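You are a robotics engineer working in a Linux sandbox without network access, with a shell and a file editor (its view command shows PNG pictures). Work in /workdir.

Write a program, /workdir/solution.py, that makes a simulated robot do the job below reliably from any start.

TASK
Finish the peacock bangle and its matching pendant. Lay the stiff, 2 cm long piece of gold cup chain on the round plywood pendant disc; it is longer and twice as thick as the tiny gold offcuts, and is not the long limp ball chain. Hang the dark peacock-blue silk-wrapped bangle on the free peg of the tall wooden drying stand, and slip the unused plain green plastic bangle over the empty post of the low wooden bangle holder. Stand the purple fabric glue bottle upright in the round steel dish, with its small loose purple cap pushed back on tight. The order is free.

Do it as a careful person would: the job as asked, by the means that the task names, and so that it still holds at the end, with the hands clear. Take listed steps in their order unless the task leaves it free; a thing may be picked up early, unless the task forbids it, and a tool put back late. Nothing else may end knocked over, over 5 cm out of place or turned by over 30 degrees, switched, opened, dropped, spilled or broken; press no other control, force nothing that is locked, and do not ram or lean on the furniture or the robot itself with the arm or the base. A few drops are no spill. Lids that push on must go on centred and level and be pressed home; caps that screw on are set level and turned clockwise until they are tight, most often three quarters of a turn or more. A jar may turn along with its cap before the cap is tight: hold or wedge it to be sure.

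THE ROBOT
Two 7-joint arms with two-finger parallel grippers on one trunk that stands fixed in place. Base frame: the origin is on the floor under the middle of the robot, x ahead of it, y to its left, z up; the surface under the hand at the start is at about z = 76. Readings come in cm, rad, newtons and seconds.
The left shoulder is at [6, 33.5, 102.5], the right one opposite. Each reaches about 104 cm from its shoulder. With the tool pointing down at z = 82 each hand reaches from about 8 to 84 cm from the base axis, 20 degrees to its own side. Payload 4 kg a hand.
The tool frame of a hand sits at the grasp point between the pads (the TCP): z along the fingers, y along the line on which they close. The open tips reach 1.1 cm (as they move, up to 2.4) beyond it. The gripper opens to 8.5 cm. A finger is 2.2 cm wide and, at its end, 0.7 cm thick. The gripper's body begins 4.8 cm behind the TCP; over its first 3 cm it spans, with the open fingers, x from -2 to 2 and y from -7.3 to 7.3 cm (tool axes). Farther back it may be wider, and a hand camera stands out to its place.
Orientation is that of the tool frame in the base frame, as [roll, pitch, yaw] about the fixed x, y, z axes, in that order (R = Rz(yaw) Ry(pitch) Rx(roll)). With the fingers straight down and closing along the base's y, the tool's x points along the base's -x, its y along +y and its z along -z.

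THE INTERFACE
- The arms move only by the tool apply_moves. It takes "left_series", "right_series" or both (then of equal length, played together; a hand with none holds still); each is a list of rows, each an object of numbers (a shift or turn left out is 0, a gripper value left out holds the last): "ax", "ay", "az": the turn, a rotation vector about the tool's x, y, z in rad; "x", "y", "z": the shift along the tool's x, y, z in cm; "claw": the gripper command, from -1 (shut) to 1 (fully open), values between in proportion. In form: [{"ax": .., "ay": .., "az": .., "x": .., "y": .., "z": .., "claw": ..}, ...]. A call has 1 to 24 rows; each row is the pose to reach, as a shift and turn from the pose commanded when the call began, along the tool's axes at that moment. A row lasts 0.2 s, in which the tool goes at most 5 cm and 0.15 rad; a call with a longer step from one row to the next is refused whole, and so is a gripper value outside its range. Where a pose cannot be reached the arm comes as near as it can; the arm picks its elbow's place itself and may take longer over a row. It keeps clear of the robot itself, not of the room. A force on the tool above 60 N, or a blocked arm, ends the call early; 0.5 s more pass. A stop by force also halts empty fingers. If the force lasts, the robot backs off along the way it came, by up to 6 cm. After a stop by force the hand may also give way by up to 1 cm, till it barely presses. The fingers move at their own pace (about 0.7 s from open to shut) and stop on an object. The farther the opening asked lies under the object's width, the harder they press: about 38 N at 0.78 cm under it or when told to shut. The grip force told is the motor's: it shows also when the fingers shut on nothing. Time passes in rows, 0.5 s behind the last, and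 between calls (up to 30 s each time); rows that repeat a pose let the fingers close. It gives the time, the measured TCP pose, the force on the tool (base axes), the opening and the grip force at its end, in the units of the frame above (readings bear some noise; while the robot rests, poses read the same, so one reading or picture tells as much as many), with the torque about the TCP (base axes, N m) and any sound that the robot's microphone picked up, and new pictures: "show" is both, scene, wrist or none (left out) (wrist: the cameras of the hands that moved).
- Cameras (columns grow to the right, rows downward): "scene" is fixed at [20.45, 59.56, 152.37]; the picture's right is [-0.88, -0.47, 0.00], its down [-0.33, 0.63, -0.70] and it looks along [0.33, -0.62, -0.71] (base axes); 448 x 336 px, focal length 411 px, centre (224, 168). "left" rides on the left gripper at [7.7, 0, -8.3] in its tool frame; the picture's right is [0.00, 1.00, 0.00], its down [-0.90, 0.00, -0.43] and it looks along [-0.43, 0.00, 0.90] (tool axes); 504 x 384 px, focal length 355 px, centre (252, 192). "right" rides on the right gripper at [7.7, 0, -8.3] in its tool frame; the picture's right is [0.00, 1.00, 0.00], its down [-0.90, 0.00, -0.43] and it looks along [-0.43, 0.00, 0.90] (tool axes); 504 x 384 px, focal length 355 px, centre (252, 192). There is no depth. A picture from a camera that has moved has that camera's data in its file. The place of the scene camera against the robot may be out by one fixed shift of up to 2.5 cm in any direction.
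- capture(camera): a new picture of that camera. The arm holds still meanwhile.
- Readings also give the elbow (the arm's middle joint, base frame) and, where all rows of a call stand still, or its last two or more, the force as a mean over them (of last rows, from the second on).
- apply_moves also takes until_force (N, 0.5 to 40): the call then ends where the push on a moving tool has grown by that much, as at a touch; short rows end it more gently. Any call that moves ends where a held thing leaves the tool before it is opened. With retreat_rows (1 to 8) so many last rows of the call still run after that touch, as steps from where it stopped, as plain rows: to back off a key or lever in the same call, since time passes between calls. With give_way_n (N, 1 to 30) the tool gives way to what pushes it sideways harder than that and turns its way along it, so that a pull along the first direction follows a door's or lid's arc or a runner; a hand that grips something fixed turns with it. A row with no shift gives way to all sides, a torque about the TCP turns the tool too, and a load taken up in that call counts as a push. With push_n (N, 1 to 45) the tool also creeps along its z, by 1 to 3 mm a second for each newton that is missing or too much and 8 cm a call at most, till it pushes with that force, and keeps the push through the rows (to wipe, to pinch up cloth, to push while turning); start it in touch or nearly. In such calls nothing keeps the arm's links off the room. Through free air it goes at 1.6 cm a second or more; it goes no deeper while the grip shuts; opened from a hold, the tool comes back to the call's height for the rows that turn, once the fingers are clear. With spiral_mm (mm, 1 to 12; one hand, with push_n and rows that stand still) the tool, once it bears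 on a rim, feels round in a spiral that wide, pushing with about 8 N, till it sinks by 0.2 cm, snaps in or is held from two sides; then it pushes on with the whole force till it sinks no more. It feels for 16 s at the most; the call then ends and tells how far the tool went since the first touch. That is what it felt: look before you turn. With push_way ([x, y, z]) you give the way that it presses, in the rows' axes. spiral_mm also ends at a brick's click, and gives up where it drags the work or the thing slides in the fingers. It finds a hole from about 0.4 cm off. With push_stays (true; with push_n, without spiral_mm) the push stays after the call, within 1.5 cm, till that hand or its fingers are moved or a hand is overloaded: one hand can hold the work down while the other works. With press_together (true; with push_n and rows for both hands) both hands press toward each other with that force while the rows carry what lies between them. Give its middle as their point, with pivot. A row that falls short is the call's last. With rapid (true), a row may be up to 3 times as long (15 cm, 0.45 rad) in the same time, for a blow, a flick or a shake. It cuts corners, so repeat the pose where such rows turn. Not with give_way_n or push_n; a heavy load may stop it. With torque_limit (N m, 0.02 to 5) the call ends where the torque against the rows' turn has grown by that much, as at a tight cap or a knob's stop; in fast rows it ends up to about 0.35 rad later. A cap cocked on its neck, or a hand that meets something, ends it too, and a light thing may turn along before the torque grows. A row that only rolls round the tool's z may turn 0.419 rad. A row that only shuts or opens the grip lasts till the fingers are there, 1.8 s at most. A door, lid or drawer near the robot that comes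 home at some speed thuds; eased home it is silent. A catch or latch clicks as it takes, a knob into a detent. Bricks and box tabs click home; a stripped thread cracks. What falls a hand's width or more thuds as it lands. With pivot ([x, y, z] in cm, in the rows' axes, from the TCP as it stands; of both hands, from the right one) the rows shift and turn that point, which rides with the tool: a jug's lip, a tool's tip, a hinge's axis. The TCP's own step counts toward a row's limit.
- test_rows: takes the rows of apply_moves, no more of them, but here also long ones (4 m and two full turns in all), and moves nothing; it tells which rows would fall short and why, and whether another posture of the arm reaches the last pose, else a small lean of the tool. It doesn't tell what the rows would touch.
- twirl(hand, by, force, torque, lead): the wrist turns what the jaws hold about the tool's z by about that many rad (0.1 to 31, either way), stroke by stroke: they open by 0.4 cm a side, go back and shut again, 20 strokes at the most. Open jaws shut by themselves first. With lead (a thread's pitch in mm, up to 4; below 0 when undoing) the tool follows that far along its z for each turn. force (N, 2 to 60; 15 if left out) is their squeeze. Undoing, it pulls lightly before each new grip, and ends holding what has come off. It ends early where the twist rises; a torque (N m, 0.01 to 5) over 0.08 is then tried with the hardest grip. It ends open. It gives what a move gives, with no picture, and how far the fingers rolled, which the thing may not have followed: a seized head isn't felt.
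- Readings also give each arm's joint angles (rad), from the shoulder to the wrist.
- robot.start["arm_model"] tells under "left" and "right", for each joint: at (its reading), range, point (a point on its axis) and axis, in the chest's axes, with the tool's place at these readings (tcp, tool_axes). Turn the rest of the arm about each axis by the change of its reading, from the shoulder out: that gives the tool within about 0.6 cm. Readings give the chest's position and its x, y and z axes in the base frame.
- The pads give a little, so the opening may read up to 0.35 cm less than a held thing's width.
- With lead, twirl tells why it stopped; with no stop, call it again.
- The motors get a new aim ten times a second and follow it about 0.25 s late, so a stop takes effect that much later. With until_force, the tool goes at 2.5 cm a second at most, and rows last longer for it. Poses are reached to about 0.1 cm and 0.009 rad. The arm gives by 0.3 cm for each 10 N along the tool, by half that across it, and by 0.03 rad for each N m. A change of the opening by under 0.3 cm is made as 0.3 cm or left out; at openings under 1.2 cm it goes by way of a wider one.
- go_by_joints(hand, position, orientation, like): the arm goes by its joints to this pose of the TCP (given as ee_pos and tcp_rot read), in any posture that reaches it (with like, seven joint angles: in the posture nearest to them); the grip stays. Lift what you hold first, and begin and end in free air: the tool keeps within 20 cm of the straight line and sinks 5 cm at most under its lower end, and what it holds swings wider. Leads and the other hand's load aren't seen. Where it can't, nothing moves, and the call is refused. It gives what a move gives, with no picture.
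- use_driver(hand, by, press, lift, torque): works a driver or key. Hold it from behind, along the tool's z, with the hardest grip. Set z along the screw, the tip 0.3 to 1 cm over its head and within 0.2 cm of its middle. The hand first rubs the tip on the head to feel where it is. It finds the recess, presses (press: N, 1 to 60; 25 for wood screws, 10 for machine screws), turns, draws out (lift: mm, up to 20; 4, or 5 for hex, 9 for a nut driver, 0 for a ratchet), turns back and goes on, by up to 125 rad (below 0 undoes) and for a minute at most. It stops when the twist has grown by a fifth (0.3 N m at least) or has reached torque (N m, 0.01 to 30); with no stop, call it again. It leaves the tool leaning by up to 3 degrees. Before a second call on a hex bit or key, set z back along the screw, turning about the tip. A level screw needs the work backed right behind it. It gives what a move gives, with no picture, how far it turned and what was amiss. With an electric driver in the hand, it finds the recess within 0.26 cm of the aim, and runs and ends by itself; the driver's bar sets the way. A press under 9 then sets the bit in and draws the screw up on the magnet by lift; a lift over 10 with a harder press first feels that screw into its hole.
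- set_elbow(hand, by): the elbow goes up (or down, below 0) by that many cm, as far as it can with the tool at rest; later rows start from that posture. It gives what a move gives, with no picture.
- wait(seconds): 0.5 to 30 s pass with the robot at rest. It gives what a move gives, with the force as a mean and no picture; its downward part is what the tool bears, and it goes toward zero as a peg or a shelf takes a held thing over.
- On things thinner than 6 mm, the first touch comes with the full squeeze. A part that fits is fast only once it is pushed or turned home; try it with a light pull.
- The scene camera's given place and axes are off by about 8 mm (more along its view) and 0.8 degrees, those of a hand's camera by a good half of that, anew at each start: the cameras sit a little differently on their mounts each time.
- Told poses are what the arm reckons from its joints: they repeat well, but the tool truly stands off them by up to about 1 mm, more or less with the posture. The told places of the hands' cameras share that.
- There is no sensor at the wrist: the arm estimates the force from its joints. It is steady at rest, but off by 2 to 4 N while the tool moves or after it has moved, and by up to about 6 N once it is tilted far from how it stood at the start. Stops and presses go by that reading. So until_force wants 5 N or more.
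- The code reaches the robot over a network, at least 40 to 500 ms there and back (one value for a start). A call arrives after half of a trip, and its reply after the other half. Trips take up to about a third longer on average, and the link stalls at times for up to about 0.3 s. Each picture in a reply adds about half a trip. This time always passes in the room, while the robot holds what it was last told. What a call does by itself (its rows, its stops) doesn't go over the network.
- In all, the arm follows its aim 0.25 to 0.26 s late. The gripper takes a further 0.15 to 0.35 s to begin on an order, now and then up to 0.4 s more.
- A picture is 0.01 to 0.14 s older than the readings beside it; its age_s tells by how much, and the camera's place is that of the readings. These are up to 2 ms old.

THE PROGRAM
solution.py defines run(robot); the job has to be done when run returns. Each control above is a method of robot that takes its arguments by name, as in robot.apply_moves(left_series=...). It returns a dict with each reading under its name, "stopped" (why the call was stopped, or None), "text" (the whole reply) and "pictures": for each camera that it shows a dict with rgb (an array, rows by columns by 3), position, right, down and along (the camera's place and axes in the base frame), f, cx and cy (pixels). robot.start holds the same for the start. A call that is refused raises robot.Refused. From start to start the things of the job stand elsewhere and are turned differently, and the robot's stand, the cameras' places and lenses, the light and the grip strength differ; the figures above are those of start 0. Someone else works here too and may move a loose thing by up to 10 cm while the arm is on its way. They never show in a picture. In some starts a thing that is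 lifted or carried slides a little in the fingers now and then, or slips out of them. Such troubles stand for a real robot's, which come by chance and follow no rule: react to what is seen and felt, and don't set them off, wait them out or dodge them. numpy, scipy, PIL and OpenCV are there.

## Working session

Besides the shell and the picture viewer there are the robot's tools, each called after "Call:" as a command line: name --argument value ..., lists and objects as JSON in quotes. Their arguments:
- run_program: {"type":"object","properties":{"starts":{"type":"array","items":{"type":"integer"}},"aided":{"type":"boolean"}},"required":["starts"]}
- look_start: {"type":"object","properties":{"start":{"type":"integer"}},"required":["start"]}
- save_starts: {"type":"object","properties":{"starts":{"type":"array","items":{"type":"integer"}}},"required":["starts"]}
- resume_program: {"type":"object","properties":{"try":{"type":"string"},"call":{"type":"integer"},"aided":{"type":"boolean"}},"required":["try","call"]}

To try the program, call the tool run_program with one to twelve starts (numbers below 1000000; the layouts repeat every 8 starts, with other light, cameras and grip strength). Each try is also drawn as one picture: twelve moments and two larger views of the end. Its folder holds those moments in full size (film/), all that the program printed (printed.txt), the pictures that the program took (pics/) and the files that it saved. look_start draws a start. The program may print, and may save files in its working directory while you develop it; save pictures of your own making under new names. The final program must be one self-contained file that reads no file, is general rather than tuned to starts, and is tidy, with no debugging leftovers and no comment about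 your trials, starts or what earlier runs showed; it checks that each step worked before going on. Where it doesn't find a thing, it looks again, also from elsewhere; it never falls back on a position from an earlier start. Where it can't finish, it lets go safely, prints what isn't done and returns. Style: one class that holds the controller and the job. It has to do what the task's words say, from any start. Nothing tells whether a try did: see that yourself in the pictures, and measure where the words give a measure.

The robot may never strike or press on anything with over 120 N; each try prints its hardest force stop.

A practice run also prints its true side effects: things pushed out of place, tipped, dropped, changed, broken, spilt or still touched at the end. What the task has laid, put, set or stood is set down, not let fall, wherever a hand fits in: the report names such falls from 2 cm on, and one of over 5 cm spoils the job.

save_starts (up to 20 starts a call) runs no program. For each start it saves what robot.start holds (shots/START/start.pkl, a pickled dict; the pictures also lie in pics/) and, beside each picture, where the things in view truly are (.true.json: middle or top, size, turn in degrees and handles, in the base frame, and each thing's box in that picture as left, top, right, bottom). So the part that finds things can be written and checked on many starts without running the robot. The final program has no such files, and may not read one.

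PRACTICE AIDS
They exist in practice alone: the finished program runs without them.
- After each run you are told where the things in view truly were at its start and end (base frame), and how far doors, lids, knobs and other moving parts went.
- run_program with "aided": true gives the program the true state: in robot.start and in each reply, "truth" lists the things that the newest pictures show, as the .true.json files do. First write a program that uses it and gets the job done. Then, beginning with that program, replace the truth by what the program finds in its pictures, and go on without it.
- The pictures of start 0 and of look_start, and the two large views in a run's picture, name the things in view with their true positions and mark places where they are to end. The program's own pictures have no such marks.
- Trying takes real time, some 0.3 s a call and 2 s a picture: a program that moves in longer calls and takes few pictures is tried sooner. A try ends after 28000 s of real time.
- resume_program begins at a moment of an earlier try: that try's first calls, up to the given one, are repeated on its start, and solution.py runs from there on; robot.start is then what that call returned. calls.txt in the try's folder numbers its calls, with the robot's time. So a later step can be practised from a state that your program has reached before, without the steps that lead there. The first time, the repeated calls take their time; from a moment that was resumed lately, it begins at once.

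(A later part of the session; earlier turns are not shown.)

```bash
cd /workdir; cat src/3_vision.py
```

```text
    # -------------------------------------------------------------------------------- pictures

    def as_view(self, hand, picture):
        """A picture with its camera's pose and the robot's own shape at that moment."""
        axes = np.column_stack([picture[key] for key in ('right', 'down', 'along')])
        lens = np.array([[picture['f'], 0, picture['cx'] - 0.5],
                         [0, picture['f'], picture['cy'] - 0.5], [0, 0, 1]])
        return Record(hand=hand, rgb=picture['rgb'], lens=lens, cues=None, hidden=None,
                      told=frame(axes, picture['position']),
                      robot_parts=[part for h in HANDS for part in self.arm_parts(h, 0.15)])

    def capture(self, hand):
        return self.as_view(hand, self.call('capture', camera=hand)['pictures'][hand])

    def camera(self, view):
        return view.told @ self.mounts[view.hand]

    def projector(self, view):
        """The 3 x 4 matrix from the base frame to a picture's homogeneous pixels."""
        return view.lens @ np.linalg.inv(self.camera(view))[:3]

    def cover(self, view, parts):
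        """The pixels that some convex parts cover."""
        canvas, projector = np.zeros(view.rgb.shape[:2], np.uint8), self.projector(view)
        for corners in parts:
            seen = carried(projector, corners)
            if seen[:, 2].min() > 1:
                paint(canvas, seen[:, :2] / seen[:, 2:], 1)
        return canvas > 0

    def cue(self, view, colour):
        if view.cues is None:
            view.cues = colour_cues(view.rgb, self.gains[view.hand])
        return view.cues[colour]

    def hidden(self, view, parts=()):
        """The pixels that the robot or some more parts cover."""
        if view.hidden is None:
            view.hidden = self.cover(view, view.robot_parts)
        return view.hidden | self.cover(view, parts)

    def calibrate(self, views):
        """Find how the hand cameras sit, and the table's height, from its grain in many views."""
        for hand in HANDS:
            self.gains[hand] = white_balance([view.rgb for view in views if view.hand == hand])
        sift, matcher = cv2.SIFT_create(1500, contrastThreshold=0.01), cv2.BFMatcher()
        features = []
        for view in views:
            table = cv2.blur(self.cue(view, 'thing'), (9, 9)) < 0.2
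            grey = cv2.cvtColor(view.rgb, cv2.COLOR_RGB2GRAY)
            keys, codes = sift.detectAndCompute(grey, table.astype(np.uint8))
            if len(keys) >= 10:
                pixels = np.array([[key.pt[0] - 0.25, key.pt[1] - 0.25, 1] for key in keys])
                features.append((view, pixels @ np.linalg.inv(view.lens).T, codes))

        def apply(errors):
            for hand, error in zip(HANDS, errors[:12].reshape(2, 6)):
                self.mounts[hand] = frame(turn(error[3:]), error[:3])
            self.table = TABLE_HEIGHT + errors[12]

        def on_table(view, rays):
            camera = self.camera(view)
            rays = rays @ camera[:3, :3].T
            return camera[:2, 3] + rays[:, :2] * (self.table - camera[2, 3]) / rays[:, 2:]

        pairs = []
        for (one, rays, codes), (two, other_rays, other_codes) in \
                itertools.combinations(features, 2):
            matches = np.array([(best.queryIdx, best.trainIdx) for best, second
                                in matcher.knnMatch(codes, other_codes, k=2)
                                if best.distance < 0.8 * second.distance], int).reshape(-1, 2)
            a, b = rays[matches[:, 0]], other_rays[matches[:, 1]]
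            spots, other_spots = on_table(one, a), on_table(two, b)
            near = np.flatnonzero(np.linalg.norm(spots - other_spots, axis=1) < 4)
            if len(near) >= 10:
                agree = cv2.estimateAffine2D(spots[near], other_spots[near],
                                             ransacReprojThreshold=0.2)[1]
                kept = self.random.permutation(near[agree.ravel() > 0])[:40]
                if len(kept) >= 10:
                    pairs.append((one, a[kept], two, b[kept]))

        def residuals(errors):
            apply(errors)
            expected = np.array(([0.5] * 3 + [0.01] * 3) * 2 + [0.04])
            return np.concatenate([(on_table(one, a) - on_table(two, b)).ravel()
                                   for one, a, two, b in pairs] + [0.1 * errors / expected])

        apply(least_squares(residuals, np.zeros(13), loss='soft_l1', f_scale=0.1).x)

    def from_above(self, view, image, height, cell):
        """A picture laid out on a level plane over the work area; rows run along y."""
        (x0, x1), (y0, y1) = WORK_AREA
        plane = np.array([[cell, 0, x0], [0, cell, y0], [0, 0, height], [0, 0, 1]])
        size = int((x1 - x0) / cell), int((y1 - y0) / cell)
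        return cv2.warpPerspective(image.astype(np.float32), self.projector(view) @ plane, size,
                                   flags=cv2.INTER_LINEAR | cv2.WARP_INVERSE_MAP)

    def fused(self, views, layers, height, cell):
        """The mean of (values, validity) layers on a level plane, and how many views see it."""
        total = sum(self.from_above(view, np.dstack([values * valid, valid]), height, cell)
                    for view, (values, valid) in zip(views, layers))
        return total[..., 0] / np.maximum(total[..., 1], 0.5), total[..., 1]

    def map_clutter(self, views):
        """Carve away all space through which the table is seen; what stays is in the way."""
        cell, heights = 0.5, self.table + np.arange(0.5, 20, 0.8)
        layers = [(self.cue(view, 'thing') > 0.5,
                   ~binary_dilation(self.hidden(view, self.known_parts()), iterations=4))
                  for view in views]
        share, count = np.stack([self.fused(views, layers, z, cell) for z in heights], axis=-1)
        solid = np.logical_and.accumulate((share > 0.8) & (count > 0.9), axis=2)
        bare = ((share[..., 0] < 0.3) & (count[..., 0] > 0.9)).sum(axis=0) * cell > 20
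        self.table_edge = WORK_AREA[0][0] + bare.argmax() * cell
        solid[:, :bare.argmax() + 3] = False                 # the floor before that edge
        y, x, z = np.nonzero(solid & ~binary_erosion(solid))
        self.clutter = np.column_stack([WORK_AREA[0][0] + x * cell, WORK_AREA[1][0] + y * cell,
                                        heights[z]])

    # -------------------------------------------------------------------------- fitting outlines

    def purple_ground(self, view):
        """The pixels in which the bottle's label, or its image in the dish, may show."""
        label, *neck = (carried(self.places['bottle'], part) for _, part in THINGS['bottle'].parts)
        dish = carried(self.places['dish'], THINGS['dish'].corners)
        ground = binary_dilation(self.cover(view, [label, dish]), iterations=5)
        return ground & ~binary_erosion(self.cover(view, neck), iterations=5)

    def patch(self, view, name, pose, margin):
        """A cut of a view round a thing: its colour cues, and where they can be believed."""
        shape, projector = THINGS[name], self.projector(view)
        seen = carried(projector, carried(pose, shape.corners))
        if seen[:, 2].min() < 2:
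            return None
        pixels, per_cm = seen[:, :2] / seen[:, 2:], view.lens[0, 0] / seen[:, 2].mean()
        low, high = pixels.min(axis=0) - margin * per_cm, pixels.max(axis=0) + margin * per_cm
        if (high < 0).any() or (low > view.rgb.shape[1::-1]).any():
            return None
        zoom = 140 / (high - low).max()
        cut = np.array([[zoom, 0, -zoom * low[0]], [0, zoom, -zoom * low[1]], [0, 0, 1]])
        size = tuple(int(length) for length in (high - low) * zoom + 1)
        eye = self.camera(view)[:3, 3]
        others = self.known_parts(but=name)
        layers = []
        for colour in shape.colours + ['thing']:
            own = carried(pose, np.concatenate(
                [corners for cue, corners in shape.parts if colour in (cue, 'thing')]))
            farthest, lowest = np.linalg.norm(own - eye, axis=1).max(), own[:, 2].min()
            before = [part for part in others if colour in ('wood', 'thing') or (
                part[:, 2].max() > lowest + 0.3
                and np.linalg.norm(part - eye, axis=1).min() < farthest)]
            cue, valid = self.cue(view, colour), ~self.hidden(view, before)
            if colour in ('purple', 'green'):                # the robot never has these colours
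                valid |= (cue > 0.5) & ~self.cover(view, before)
            for vague in shape.vague if colour == shape.colours[0] else ():
                valid &= self.cue(view, vague) <= cue + 0.2
            if self.held and self.held.name == name == 'cap':
                valid &= ~self.purple_ground(view)
            layers.append(cv2.warpAffine(np.dstack([cue * valid, valid]), cut[:2], size))
        eye = carried(np.linalg.inv(pose), eye)
        parts = sorted(shape.parts, reverse=True, key=lambda part: np.linalg.norm(
            eye - np.clip(eye, part[1].min(axis=0), part[1].max(axis=0))))
        ends = np.cumsum([len(corners) for _, corners in parts])
        patch = Record(projector=cut @ projector, per_cm=per_cm * zoom, detail=per_cm,
                       hits=np.array(layers)[:-1, ..., 0], valid=np.array(layers)[:-1, ..., 1],
                       clutter=layers[-1][..., 0],
                       corners=np.concatenate([corners for _, corners in parts]),
                       parts=[(shape.colours.index(colour) + 1, slice(end - len(corners), end))
                              for (colour, corners), end in zip(parts, ends)])
        labels = self.outline(patch, pose)
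        patch.visible = self.inside(labels, patch.valid) / max((labels > 0).sum(), 1)
        return patch

    @staticmethod
    def outline(patch, pose):
        """The thing drawn into a patch: 0 outside, else the number of the part's colour."""
        seen = carried(patch.projector @ pose, patch.corners)
        pixels = seen[:, :2] / np.maximum(seen[:, 2:], 1)
        labels = np.zeros(patch.valid.shape[1:], np.uint8)
        for label, corners in patch.parts:
            paint(labels, pixels[corners], label)
        return labels

    @staticmethod
    def inside(labels, layers):
        return sum(float(np.vdot(layer, (labels == i + 1).astype(np.float32)))
                   for i, layer in enumerate(layers))

    def fit(self, name, pose, views, spread, axes=np.eye(3)):
        """Move a thing's outline onto its colours in the best of the views.

        spread gives the errors to expect in three shifts along and three turns about the given
        axes; 0 holds one fixed. The match is the share of the outline that has the thing's
        colours, less the share of its surroundings that has them too.
        """
        spread = np.array(spread, float)
        if THINGS[name].round_when_upright:
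            spread[3:] *= abs(pose[:3, 2] @ axes) < 0.99
        margin = 0.8 + 1.5 * spread[:3].max() + 0.3 * spread[3:].max() * THINGS[name].size
        patches = [patch for patch in (self.patch(view, name, pose, margin) for view in views)
                   if patch and patch.visible > 0.08]
        patches = sorted(patches, key=lambda p: -p.visible ** 2 * p.detail)[:5]
        if not patches:
            return Record(pose=pose, match=0.0, visible=0.0, cluttered=0.0)
        free, middle = np.flatnonzero(spread), carried(pose, THINGS[name].middle)
        area = sum(self.inside(self.outline(p, pose), p.valid) / p.per_cm ** 2 for p in patches)

        def moved(steps):
            change = np.zeros(6)
            change[free] = steps * spread[free]
            rotation = turn(axes @ change[3:])
            return frame(rotation, middle - rotation @ middle + axes @ change[:3]) @ pose

        def misfit(steps, weights):
            trial = moved(steps)
            gain = sum(self.inside(self.outline(patch, trial), layers) / patch.per_cm ** 2
                       for patch, layers in zip(patches, weights))
            return 0.005 * steps @ steps - gain / area

        steps = np.zeros(len(free))
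        for blur, stride in ((0.5 * spread[:3].max(), 0.7), (0.02, 0.2)) if len(free) else ():
            weights = [[cv2.GaussianBlur(layer, (0, 0), blur * patch.per_cm)
                        for layer in 2 * patch.hits - patch.valid] for patch in patches]
            simplex = np.vstack([steps, steps + stride * np.eye(len(free))])
            steps = minimize(misfit, steps, (weights,), 'Nelder-Mead', options=dict(
                initial_simplex=simplex, xatol=0.03, fatol=1, maxfev=50 * len(free))).x
        pose, sums = moved(steps), np.zeros(7)
        for patch in patches:
            labels = self.outline(patch, pose)
            gap = cv2.distanceTransform((labels == 0).astype(np.uint8), cv2.DIST_L2, 3)
            rim = (gap > 0.25 * patch.per_cm) & (gap < 0.8 * patch.per_cm)
            sums += np.array([self.inside(labels, patch.hits), self.inside(labels, patch.valid),
                              patch.hits[0][rim].sum(), patch.valid[0][rim].sum(),
                              patch.clutter[rim].sum(), rim.sum(),
                              (labels > 0).sum()]) / patch.per_cm ** 2
        hits, valid, rim_hits, rim_valid, rim_clutter, rim_whole, whole = sums
        match = hits / (valid + 1e-6) - THINGS[name].aloof * rim_hits / (rim_valid + 1e-6)
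        return Record(pose=pose, match=match, visible=valid / (whole + 1e-6),
                      cluttered=rim_clutter / (rim_whole + 1e-6))

    def plainest_fit(self, name, pose, views, spreads, axes=np.eye(3)):
        """The best of some fits with ever more freedom; a freer one has to match clearly better."""
        fits = [self.fit(name, pose, views, spread, axes) for spread in spreads]
        return fits[np.argmax([fit.match - 0.1 * rank for rank, fit in enumerate(fits)])]

    def guesses(self, name, views):
        """Poses in which a thing's shape from above suits its main colour, the best first."""
        shape = THINGS[name]
        cell = min(0.4, shape.size / 16)
        layers = [(self.cue(view, shape.colours[0]), ~self.hidden(view)) for view in views]
        reach = int((shape.size / 2 + 1.5) / cell)
        found = []
        for rest, lift in shape.rests:
            height = self.table + lift + shape.level * rest[2, 2]
            colour, count = self.fused(views, layers, height, cell)
            turns = 1 if shape.round_when_upright and rest is UPRIGHT else 24
            poses, scores = [], []
            for yaw in np.arange(turns) * 2 * np.pi / turns:
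                axes = turn(UP * yaw) @ rest
                pose = frame(axes, -(axes @ shape.middle) * [1, 1, 0])
                stamp = np.zeros((2 * reach + 1, 2 * reach + 1), np.uint8)
                for cue, corners in shape.parts:
                    if cue == shape.colours[0] and corners[:, 2].min() < shape.level:
                        paint(stamp, carried(pose, corners)[:, :2] / cell + reach, 1)
                gap = cv2.distanceTransform(1 - stamp, cv2.DIST_L2, 3) * cell
                rim = (gap > 0.2) & (gap < 0.5 + 2 * cell)
                kernel = (stamp / stamp.sum() - shape.aloof * rim / rim.sum()).astype(np.float32)
                scores.append(cv2.filter2D(colour, -1, kernel, borderType=cv2.BORDER_CONSTANT))
                poses.append(pose)
            best = np.max(scores, axis=0) * np.clip(0.4 + 0.3 * count, 0, 1)
            for _ in range(3):
                y, x = np.unravel_index(best.argmax(), best.shape)
                if best[y, x] < 0.15:
                    break
                index = np.argmax([score[y, x] for score in scores])
                place = [WORK_AREA[0][0] + x * cell, WORK_AREA[1][0] + y * cell, self.table + lift]
                for i in {index, (index + turns // 2) % turns}:
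                    found.append((best[y, x], shifted(poses[i], place)))
                cv2.circle(best, (int(x), int(y)), int(0.5 * shape.size / cell), 0, -1)
        found.sort(key=lambda guess: -guess[0])
        return [pose for score, pose in found if score > 0.6 * found[0][0]][:8]

    def search(self, name, views):
        """Find a thing anywhere in some views, and note where it is. True if it was found."""
        self.places.pop(name, None)
        views = [view for view in views if view.told[2, 2] < -0.55]
        fits = [self.fit(name, pose, views, RESTING) for pose in self.guesses(name, views)]
        if name in DESTINATIONS and name != 'chain':
            if fits:                                         # it may lean on something
                best = max(fits, key=lambda fit: fit.match)
                fits.append(self.fit(name, best.pose, views, LOOSE))
                fits[-1].match -= 0.1
            if DESTINATIONS[name] in self.places:            # or have fallen into its place
                goal = self.goal(name)
                pose = frame(turn(swing(UP, goal.axis)), goal.place)
                fits.append(self.plainest_fit(name, pose, views, (RESTING, LOOSE)))
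                fits[-1].match -= 0.05
        ranks = [fit.match * min(1, 2 * fit.visible) - 0.5 * fit.cluttered
                 - self.unlikeliness(name, fit.pose) for fit in fits]
        if fits and max(ranks) > THINGS[name].least_match:
            self.adopt(name, fits[np.argmax(ranks)].pose)
            self.clutter = self.clutter[from_thing(self.clutter, name, self.places[name]) > 0.5]
            if name == 'green':
                self.threads = self.threads_on(self.places[name], views, 0.06)
        return name in self.places

    def unlikeliness(self, name, pose):
        """What counts against a find: that it lies far from where the thing went, or has misled."""
        middle = carried(pose, THINGS[name].middle)
        distance = np.linalg.norm((middle - self.last_seen.get(name, middle))[:2])
        leads = sum(other == name and apart(lead, pose)[0] < 1.5 for other, lead in self.false_leads)
        return 0.2 * ramp(distance, 12, 24) + 0.15 * leads

    def threads_on(self, bangle, views, contrast, height=0.55):
        """The places where something pale lies across the green bangle's wall."""
        section = BANGLE_BORE + 0.08, height * np.sign(bangle[2, 2])
        top = carried(bangle, revolved([section], np.arange(240) * np.pi / 120))
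        spikes = []
        for view in views:
            seen = carried(self.projector(view), top)
            pixels = (seen[:, 1::-1] / seen[:, 2:]).T
            image = cv2.GaussianBlur(view.rgb, (0, 0), 0.6) + 10.0
            pale = map_coordinates(np.log(image[..., 0] / image[..., 1]), pixels, order=1)
            hidden = map_coordinates(self.hidden(view), pixels, order=0, cval=1)
            spikes.append(np.ma.array(pale - median_filter(pale, 21, mode='wrap'), mask=hidden))
        return top[np.ma.median(np.ma.array(spikes), axis=0).filled(0) > contrast]

    def confirm(self, name, views, spreads=(RESTING,)):
        """Whether a thing is still seen about where it was; if so its pose is refined."""
        fit = self.plainest_fit(name, self.places[name], views, spreads)
        if fit.match < THINGS[name].least_match or fit.visible < 0.1:
            return False
        self.adopt(name, fit.pose)
        return True

    def adopt(self, name, pose):
        self.places[name] = pose
        if name == 'bottle' and self.at_goal(name):          # the dish's floor is level
            x, y, _ = carried(pose, THINGS[name].middle)
            self.places[name] = frame(UPRIGHT, [x, y, self.goal(name).place[2]])
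```

```bash
cd /workdir; cat src/4_plan.py src/5_move.py
```

```text
    # -------------------------------------------------------------------------------- planning

    def posture(self, hand, tool):
        """The arm for a tool pose with its elbow at the highest, and how near its limits it is."""
        arm = self.arms[hand]
        wrist = tool[:3, 3] - arm.hand * tool[:3, 2]
        span = wrist - arm.shoulder
        stretch = np.linalg.norm(span)
        length = np.clip(stretch, 15, arm.upper + arm.fore - 0.01)
        lift = np.arccos((arm.upper ** 2 + length ** 2 - arm.fore ** 2) / (2 * arm.upper * length))
        bend = np.arccos((length ** 2 - arm.upper ** 2 - arm.fore ** 2) / (2 * arm.upper * arm.fore))
        azimuth, pitch = np.arctan2(span[1], span[0]), np.arccos(span[2] / stretch) - lift
        upper_arm = turn(UP * azimuth) @ turn(LEFT * pitch)
        rest = (upper_arm @ turn(LEFT * bend)).T @ tool[:3, :3] * [-1, -1, 1]
        fifth = wrapped(2 * np.arctan2(rest[1, 2], rest[0, 2])) / 2
        sixth = np.arctan2(rest[0, 2] * np.cos(fifth) + rest[1, 2] * np.sin(fifth), rest[2, 2])
        twist = np.arctan2(rest[1, 0] - rest[0, 1], rest[0, 0] + rest[1, 1])
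        seventh = wrapped(twist - fifth)
        nearness = ramp(np.array([stretch, stretch, abs(sixth), max(abs(twist), abs(seventh))]),
                        np.array([68, 31, 1.7, 2.4]), np.array([72.9, 26, 1.98, 2.9]))
        strain = 2 * nearness @ nearness + 0.06 * twist ** 2 + 0.3 * abs(np.sin(fifth) * sixth)
        side = SIDE[hand]                                    # the right arm is a mirror image
        return Record(joints=[-side * azimuth, pitch, 0, bend, side * fifth, sixth, side * seventh],
                      twist=twist, azimuth=azimuth, span=span, stretch=stretch, wrist=wrist,
                      elbow=arm.shoulder + arm.upper * upper_arm[:, 2],
                      strain=strain if nearness.max() < 1 else np.inf)

    def obstacles(self, but=None, arm=None):
        """Points on all that lies on the table, and on an arm if one is named."""
        clouds = [carried(pose, THINGS[name].points)
                  for name, pose in self.places.items() if name != but]
        if arm:
            clouds.append(skin(self.arm_parts(arm, 2), 2.5))
            if self.is_laden(arm):
                clouds.append(carried(self.known()[self.held.name], THINGS[self.held.name].points))
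        return np.concatenate([self.clutter] + clouds)

    def crowding(self, hand, tool, boxes, points, extra=0.0, laden=False):
        """The cost of how near hand, arm and load come to obstacles; TOUCH or more if they hit."""
        room = boxes.room + extra
        local = (points - tool[:3, 3]) @ tool[:3, :3]
        bulk = boxes.half + (boxes.radius + room)[:, None]
        local = local[((local > (boxes.middle - bulk).min(axis=0))
                       & (local < (boxes.middle + bulk).max(axis=0))).all(axis=1)]
        beyond = np.maximum(abs(local[:, None] - boxes.middle) - boxes.half, 0)
        gaps = np.sqrt((beyond ** 2).sum(axis=2).min(axis=0, initial=1e4))
        heights = tool[2, 3] + boxes.middle @ tool[2, :3] - boxes.half @ abs(tool[2, :3])
        finger_tips = boxes.room < 1                         # these may go down to the table
        gaps = np.minimum(gaps, np.where(finger_tips, 100, heights - self.table)) - boxes.radius
        posture = self.posture(hand, tool)
        high = points[points[:, 2] > min(posture.wrist[2], posture.elbow[2]) - 10]
        links = [from_segment(high, posture.elbow, end).min(initial=100) - LINK_RADIUS
                 for end in (posture.wrist, self.arms[hand].shoulder)]
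        load = from_thing(points, self.held.name, tool @ self.held.grip) if laden else []
        gaps = np.append(gaps, links + [np.min(load, initial=100)])
        room = np.append(boxes.room, [3, 3, 0.9])
        short = np.clip(1 - gaps / (room + extra), 0, 1)
        return 2 * short @ short + np.where(room < 1, TOUCH / 5, TOUCH) @ (gaps < 0.05)

    def cheapest(self, hand, options, trouble):
        """The best of some (cost, tool pose) options, counting strain and a further trouble."""
        best = Record(cost=TOUCH, tool=None)
        rated = [(cost + self.posture(hand, tool).strain, tool) for cost, tool in options]
        for cost, tool in sorted(rated, key=itemgetter(0)):
            if cost >= best.cost:
                break
            cost += trouble(tool)
            if cost < best.cost:
                best = Record(cost=cost, tool=tool)
        return best

    def grasps(self, name, angle, flipped):
        """Tool poses all round a thing's axis that put the pads on it."""
        pose, rule = self.places[name], HANDLING[name]
        axes = pose[:3, :3]
        if name in BANGLES and axes[2, 2] < 0:
            axes = axes * [1, -1, -1]
        if name != 'chain':
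            axes = axes @ turn(UP * np.arctan2(axes[2, 1], axes[2, 0] + 1e-9))
        underside = carried(pose, THINGS[name].corners)[:, 2].min()
        for spin in np.arange(24) * np.pi / 12:
            tool = axes @ leaning(spin, angle * DEGREE, flipped)
            askew = abs(np.sin(spin)) if name == 'chain' else 0     # it turns into line when gripped
            if tool[2, 2] > -0.1 or abs(tool[2, 1]) > 0.2 or askew > 0.6:
                continue
            corner = carried(pose, rule.contact * UP) - rule.sink * UP
            corner[2] = max(corner[2], underside + rule.floor + abs(tool[2, 1]) * rule.opening / 2)
            to_tip = PAD_HALF_WIDTH * np.clip(1.5 * tool[2, 0], -1, 1) * tool[:, 0]
            place = corner + to_tip - tip_reach(rule.width) * tool[:, 2]
            place[2] += PAD_HALF_WIDTH * abs(tool[2, 0]) - to_tip[2]
            cost = 10 * askew ** 2 + 10 * abs(tool[2, 1])
            if name == 'green' and len(self.threads):        # these are tipped off under the hand
                side = self.threads.mean(axis=0) - pose[:3, 3]
                cost += 3 * (np.linalg.norm(side[:2]) + side @ axes @ turn(UP * spin)[:, 0])
            yield cost, frame(tool, place)

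    def grip_of(self, name, tool):
        """A thing's pose in a tool that closes on it: drawn between the pads and square to them."""
        pose = np.linalg.inv(tool) @ self.places[name]
        axis = pose[:3, 2] * [1, 0, 1] / np.hypot(pose[0, 2], pose[2, 2])
        if name in BANGLES and axis[2] > 0:
            axis = -axis
        return frame(np.column_stack([np.cross(LEFT, axis), LEFT, axis]), pose[:3, 3] * [1, 0, 1])

    def goal(self, name):
        """Where a thing is to end, its axis there, its way in and the stations on that way."""
        pose, run_up = self.places[DESTINATIONS[name]], HANDLING[name].run_up
        if name == 'peacock':
            hanging = PEG_TIP + 4 * AHEAD - (BANGLE_BORE - PEG_RADIUS - 0.2) * UP
            return Record(place=carried(pose, hanging), axis=-pose[:3, 0], way=pose[:3, 0],
                          stations=[2 * UP - run_up * pose[:3, 0], 2 * UP])
        place = {'bottle': DISH_FLOOR * UP, 'cap': CAP_SEAT * UP, 'green': POST_FOOT + 0.6 * UP,
                 'chain': DISC_TOP * UP}[name]
        return Record(place=carried(pose, place), axis=pose[:3, 2], way=-pose[:3, 2],
                      stations=[run_up * pose[:3, 2], pose[:3, 2]])

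    def free_spot(self, name):
        """A goal on the bare table where both hands reach it; what lies there points at the robot."""
        points = self.obstacles(but=name)[:, :2]
        spots = block(np.arange(48, 72, 2), np.arange(-14, 15, 2), [self.table])
        room = np.array([np.linalg.norm(points - spot[:2], axis=1).min() for spot in spots])
        spot = spots[np.argmax(np.minimum(room, 10) - 0.1 * np.hypot(*(spots[:, :2] - [58, 0]).T))]
        rest, lift = THINGS[name].rests[0]
        axis = rest[:, 2] * [-1, -1, 1]
        return Record(place=spot + lift * UP - axis * [1, 1, 0] * THINGS[name].middle[2],
                      axis=axis, way=-UP, stations=[CARRY_HEIGHT * UP, UP])

    def settled(self, name):
        """The pose to which a thing sinks and rights itself when it is let go at its goal."""
        goal, pose = self.goal(name), self.places[name]
        axis = goal.axis * np.sign(goal.axis @ pose[:3, 2])
        return frame(turn(swing(pose[:3, 2], axis)) @ pose[:3, :3], [*pose[:2, 3], goal.place[2]])

    def at_goal(self, name):
        known = self.known()
        if name not in known or DESTINATIONS[name] not in known:
            return False
        goal, pose = self.goal(name), known[name]
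        offset, alike = pose[:3, 3] - goal.place, pose[:3, 2] @ goal.axis
        errors = (np.linalg.norm(np.cross(offset, goal.way)), -offset @ goal.way, offset @ goal.way,
                  np.arccos(np.clip(abs(alike) if name in BANGLES else alike, -1, 1)) / DEGREE)
        return all(np.less(errors, HANDLING[name].limits))

    def best_placing(self, name, hand, grip, goal, points, like=None):
        """The tool pose that puts a held thing at a goal, turned about its axis as suits best.

        The fingers close level, except on a bangle that is hung: it rides on the lower pad, and
        the hand keeps to the side of the stand that it comes from.
        """
        boxes, options = hand_boxes(HANDLING[name].opening), []
        points = np.concatenate([points, self.arms[OTHER[hand]].parked])
        hung, back = abs(goal.way[2]) < 0.5, self.known()[name][:3, 3] - goal.place
        for nod, spin in itertools.product(HANDLING[name].nods, np.arange(24) * np.pi / 12):
            axes = turn(swing(UP, goal.axis)) @ turn(UP * spin) @ turn(LEFT * nod * DEGREE)
            tool = frame(axes, goal.place) @ np.linalg.inv(grip)
            awkward = (np.hypot(*tool[:2, 1]) + ramp(tool[:3, 2] @ back, 0, 30) if hung
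                       else abs(tool[2, 1]))
            change = 0 if like is None else 2 * min(apart(like, tool)[1], 0.6)
            options.append((abs(nod) / 40 + 4 * awkward + change, tool))

        def trouble(tool):
            stations = [shifted(tool, by) for by in goal.stations] + [drawn_back(tool, STAND_OFF)]
            return (self.crowding(hand, tool, boxes, points)
                    + max(self.crowding(hand, pose, boxes, points)
                          + self.posture(hand, pose).strain / 2 for pose in stations))

        return self.cheapest(hand, options, trouble)

    def plan(self, name, goal):
        """The hand and the grasp with which a thing is best taken to a goal, or None."""
        rule, plans = HANDLING[name], []
        everything, others = self.obstacles(), self.obstacles(but=name)
        wide, shut = hand_boxes(rule.opening), hand_boxes(rule.width)
        for hand, (rank, angle), flipped in itertools.product(
                HANDS, enumerate(rule.angles), (False, True)):
            def trouble(tool):
                hover = drawn_back(tool, STAND_OFF)
                return (max(self.crowding(hand, tool, wide, everything),
                            self.crowding(hand, tool, shut, others),
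                            self.crowding(hand, drawn_back(tool, 3), wide, everything),
                            self.crowding(hand, hover, wide, everything))
                        + self.posture(hand, hover).strain / 2)

            doubts = [(cost + self.doubt(hand, tool), tool)
                      for cost, tool in self.grasps(name, angle, flipped)]
            grasp = self.cheapest(hand, doubts, trouble)
            if grasp.tool is not None:
                placing = self.best_placing(name, hand, self.grip_of(name, grasp.tool), goal, others)
                plans.append(Record(hand=hand, grasp=grasp.tool,
                                    cost=grasp.cost + placing.cost + 0.3 * rank ** 1.5))
        best = min(plans, key=lambda plan: plan.cost, default=None)
        return best if best and best.cost < TOUCH else None

    def doubt(self, hand, tool):
        """A cost for a grasp much like one that has failed."""
        return 2 * sum(failed.hand == hand and (np.array(apart(failed.grasp, tool)) < (2, 0.4)).all()
                       for failed in self.failed)

    def vantage(self, hand, target, distance, wishes):
        """A tool pose whose camera has a clear sight of a point, near one of some directions."""
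        points, boxes, options = self.obstacles(arm=OTHER[hand]), hand_boxes(FULL_OPENING), []
        for heading, slope, farther, flipped in itertools.product(
                np.arange(24) * np.pi / 12, (20, 35, 50, 70, 90), (1, 1.3, 1.7), (False, True)):
            sight = leaning(heading, (90 - slope) * DEGREE)[:, 2]
            axes = leaning(heading, (90 - slope + (-20 if flipped else 20)) * DEGREE, flipped)
            eye = target - distance * farther * sight
            options.append((6 * (1 - max(np.dot(wishes, sight))) + 2 * farther + 0.3 * flipped,
                            frame(axes, eye - axes @ CAMERA_PLACE)))
        beside = points[np.linalg.norm(points - target, axis=1) > 7]

        def trouble(tool):
            gap = from_segment(beside, carried(tool, CAMERA_PLACE), target).min(initial=100)
            return self.crowding(hand, tool, boxes, points, 2) + 4 * ramp(gap, 3, 1)

        return self.cheapest(hand, options, trouble).tool

    # ---------------------------------------------------------------------------------- moving

    def rows(self, hand, poses):
        """Poses as rows from where the tool is; a turn goes on smoothly past half a circle."""
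        from_tool, rows, last = np.linalg.inv(self.tool(hand)), [], np.zeros(3)
        for step in from_tool @ np.array(poses):
            vector = turn_vector(step[:3, :3])
            if np.linalg.norm(vector - last) > np.pi:
                vector *= 1 - 2 * np.pi / np.linalg.norm(vector)
            last = vector
            rows.append(dict(zip(('x', 'y', 'z', 'ax', 'ay', 'az'),
                                 map(float, [*step[:3, 3], *vector]))))
        return rows

    def follow(self, hand, stations, stride=3.5, **options):
        """Move straight from station to station. Returns why it stopped, or None."""
        poses = along([self.tool(hand)] + stations, stride)
        for first in range(0, len(poses), 21):
            batch = poses[first:first + 21]
            lead = between(self.tool(hand), batch[0], 4.5)
            if len(lead) > 2:
                raise Setback('the arm did not follow')
            batch = lead + batch[1:] + batch[-1:] * (2 if first + 21 >= len(poses) else 0)
            reply = self.call('apply_moves', **{hand + '_series': self.rows(hand, batch)}, **options)
            if self.is_laden(hand) and not self.feels_held():
                raise Setback('it slipped out of the fingers')
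            if reply['stopped']:
                return reply['stopped']
        return None

    def move(self, hand, stations, **options):
        """Move where nothing is to be touched, and make sure of arriving."""
        stopped = self.follow(hand, stations, **options)
        if stopped:
            raise Setback(f'the {hand} hand was stopped: {stopped}')
        distance, angle = apart(self.tool(hand), stations[-1])
        if distance > 1 or angle > 0.08:
            raise Setback(f'the {hand} hand fell short')

    def feel(self, hand, tool, force=5, stride=0.3):
        """Go towards a pose until something is touched. Returns how far short of it that was."""
        self.follow(hand, [tool], stride, until_force=force)
        return apart(self.tool(hand), tool)[0]

    def set_opening(self, hand, *openings):
        rows = [{'claw': float(2 * opening / FULL_OPENING - 1)} for opening in openings]
        self.call('apply_moves', **{hand + '_series': rows})

    def within_reach(self, hand, tool, most=71.5):
        posture = self.posture(hand, tool)
        return shifted(tool, posture.span * (np.clip(posture.stretch, 26, most) / posture.stretch - 1))

    def crossing(self, hand, goal, level):
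        """Poses at one height from over the tool to over a goal, rolling as the wrist allows."""
        ends = self.tool(hand), goal
        here, there = (self.posture(hand, pose) for pose in ends)
        swings = np.array([swing(-UP, pose[:3, 2]) for pose in ends])
        spins = [np.arctan2(*(turn(-vector) @ pose[:3, 0])[1::-1])
                 for vector, pose in zip(swings, ends)]
        joints = self.state[hand + '_joint angles']
        roll = there.azimuth - here.azimuth - there.twist + SIDE[hand] * (joints[4] + joints[6])
        roll += wrapped(spins[1] - spins[0] - roll)
        shift, lean = goal[:3, 3] - ends[0][:3, 3], swings[1] - swings[0]
        count = int(max(np.hypot(*shift[:2]) / 3, (abs(roll) + np.linalg.norm(lean)) / 0.115)) + 2
        most = max(71.5, here.stretch, there.stretch)
        return [self.within_reach(hand, frame(
            turn(swings[0] + share * lean) @ leaning(spins[0] + share * roll, 0),
            [*(ends[0][:2, 3] + share * shift[:2]), level]), most)
            for share in np.linspace(0, 1, count)]

    def lowered(self, hand, across, bends, boxes, points):
        """A crossing bent sideways, and taken down until the load just clears what lies there."""
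        side = np.cross(UP, across[-1][:3, 3] - across[0][:3, 3])
        poses = []
        for phase, high in zip(np.linspace(0, np.pi, len(across)), across):
            pose = shifted(high, side * (np.sin([phase, 2 * phase]) @ bends))
            pose[2, 3] += self.table + CARRY_HEIGHT - self.load(pose)[:, 2].min()
            for rise in (0.5, 0.5, 1, 1, 1.5, 1.5, 2, 2, 2, 2, 3, 3):
                if self.crowding(hand, pose, boxes, points, 1.2, laden=True) < 0.2:
                    break
                pose[2, 3] = min(pose[2, 3] + rise, high[2, 3])
            poses.append(pose)
        for pose, level in zip(poses, maximum_filter1d([pose[2, 3] for pose in poses], 3)):
            pose[2, 3] = level
        return poses

    def risk(self, hand, route, goal, boxes, points):
        """The cost of a route: how near it comes to things, and how far its load could fall."""
        start, laden, across = self.tool(hand), self.is_laden(hand), route[:1] + along(route)
        upright = between(start, route[0])[1:] + between(route[-1], goal)[:-1]
        extra = 1.2 if laden else 2                          # a load is moved more slowly
        cost = max(self.crowding(hand, pose, boxes, points, extra, laden) for pose in across)
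        cost += TOUCH * any(self.crowding(hand, pose, boxes, points, 0, laden) >= TOUCH
                            for pose in upright)
        cost += 3 * any(np.isinf(self.posture(hand, pose).strain) for pose in across)
        if laden:
            corners = np.array([self.load(pose) for pose in along([start, *route, goal], 1)])
            middles, fall = corners.mean(axis=1), corners[1:, :, 2].min(axis=1) - self.table
            harm = 0.1 + ramp(fall, 3.5, 5) + 3 * ramp(middles[1:, 0] - self.table_edge, 3, 0)
            cost += 0.04 * harm @ np.linalg.norm(np.diff(middles, axis=0), axis=1)
        return cost

    def routes(self, hand, goal):
        """Free routes from over the tool to over a goal, the best first.

        An empty hand crosses at one height. A load is kept just over the table wherever it can be.
        """
        points, boxes = self.obstacles(arm=OTHER[hand]), hand_boxes(self.opening(hand))

        def rated(route, more=0.0):
            return more + self.risk(hand, route, goal, boxes, points), route

        level = []
        for rise in range(0, 31, 3):
            height = max(self.tool(hand)[2, 3], goal[2, 3]) + rise
            level.append(rated(self.crossing(hand, goal, height), 0.02 * rise))
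            if level[-1][0] < 0.1:
                break
        routes = [min(level, key=itemgetter(0))]
        if self.is_laden(hand):
            routes += [rated(self.lowered(hand, routes[0][1], bends, boxes, points))
                       for bends in itertools.product(np.arange(-3, 4) * 0.12, (0, -0.1, 0.1))]
        return [route for cost, route in sorted(routes, key=itemgetter(0)) if cost < TOUCH]

    def can_follow(self, hand, poses):
        samples = [poses[i] for i in sorted({*np.linspace(0, len(poses) - 1, 24).astype(int)})]
        verdict = self.call('test_rows', **{hand + '_series': self.rows(hand, samples)})
        return 'fall short' not in verdict['text']

    def travel(self, hand, goal):
        """Take the tool to a pose by a free route, or high up by the joints if the arm cannot."""
        routes = self.routes(hand, goal)
        if not routes:
            raise Setback(f'the {hand} hand has no free way')
        route = next((route for route in routes if self.can_follow(hand, route + [goal])), None)
        if route:
            self.move(hand, route, stride=2 if self.is_laden(hand) else 3.5)
        else:
            level = max(self.table + 36, *(route[0][2, 3] for route in routes))
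            first, *_, last = self.crossing(hand, goal, level)
            self.follow(hand, [first])
            self.go_by_joints(hand, last)
        self.raise_elbow(hand)
        if apart(self.tool(hand), goal)[0] > 0.3:
            self.move(hand, [goal])

    def go_by_joints(self, hand, tool):
        """Go to a pose through free air, and end in the posture that the plans assume."""
        self.call('go_by_joints', hand=hand, position=tool[:3, 3].tolist(),
                  orientation=Rotation.from_matrix(tool[:3, :3]).as_euler('xyz').tolist(),
                  like=[float(angle) for angle in self.posture(hand, tool).joints])

    def is_wound(self, hand):
        """Whether shoulder or wrist have swung far from the posture that the plans assume."""
        assumed = self.posture(hand, self.tool(hand)).joints
        return abs(np.subtract(self.state[hand + '_joint angles'], assumed)[:5]).max() > 1.2

    def raise_elbow(self, hand):
        """Bring an elbow that has sagged back to where the plans assume it."""
        sag = self.posture(hand, self.tool(hand)).elbow[2] - self.state[hand + '_elbow'][2]
        if sag > 3:
            self.call('set_elbow', hand=hand, by=float(min(sag, 40)))

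    def park(self, hand):
        """Take a hand out to its side, high above the table, and unwind its arm there."""
        pose = frame(leaning(SIDE[hand] * 30 * DEGREE, 20 * DEGREE),
                     [50, SIDE[hand] * 60, self.table + 36])
        if apart(self.tool(hand), pose)[0] > 2:
            gap = self.tool(OTHER[hand])[:3, 3] - self.tool(hand)[:3, 3]
            if gap[2] > 0 and np.linalg.norm(gap) < 40 and not self.is_laden(OTHER[hand]):
                self.park(OTHER[hand])                       # it hovers over this one
            self.travel(hand, pose)
        if self.is_wound(hand):
            with contextlib.suppress(self.robot.Refused):
                self.go_by_joints(hand, pose)
```

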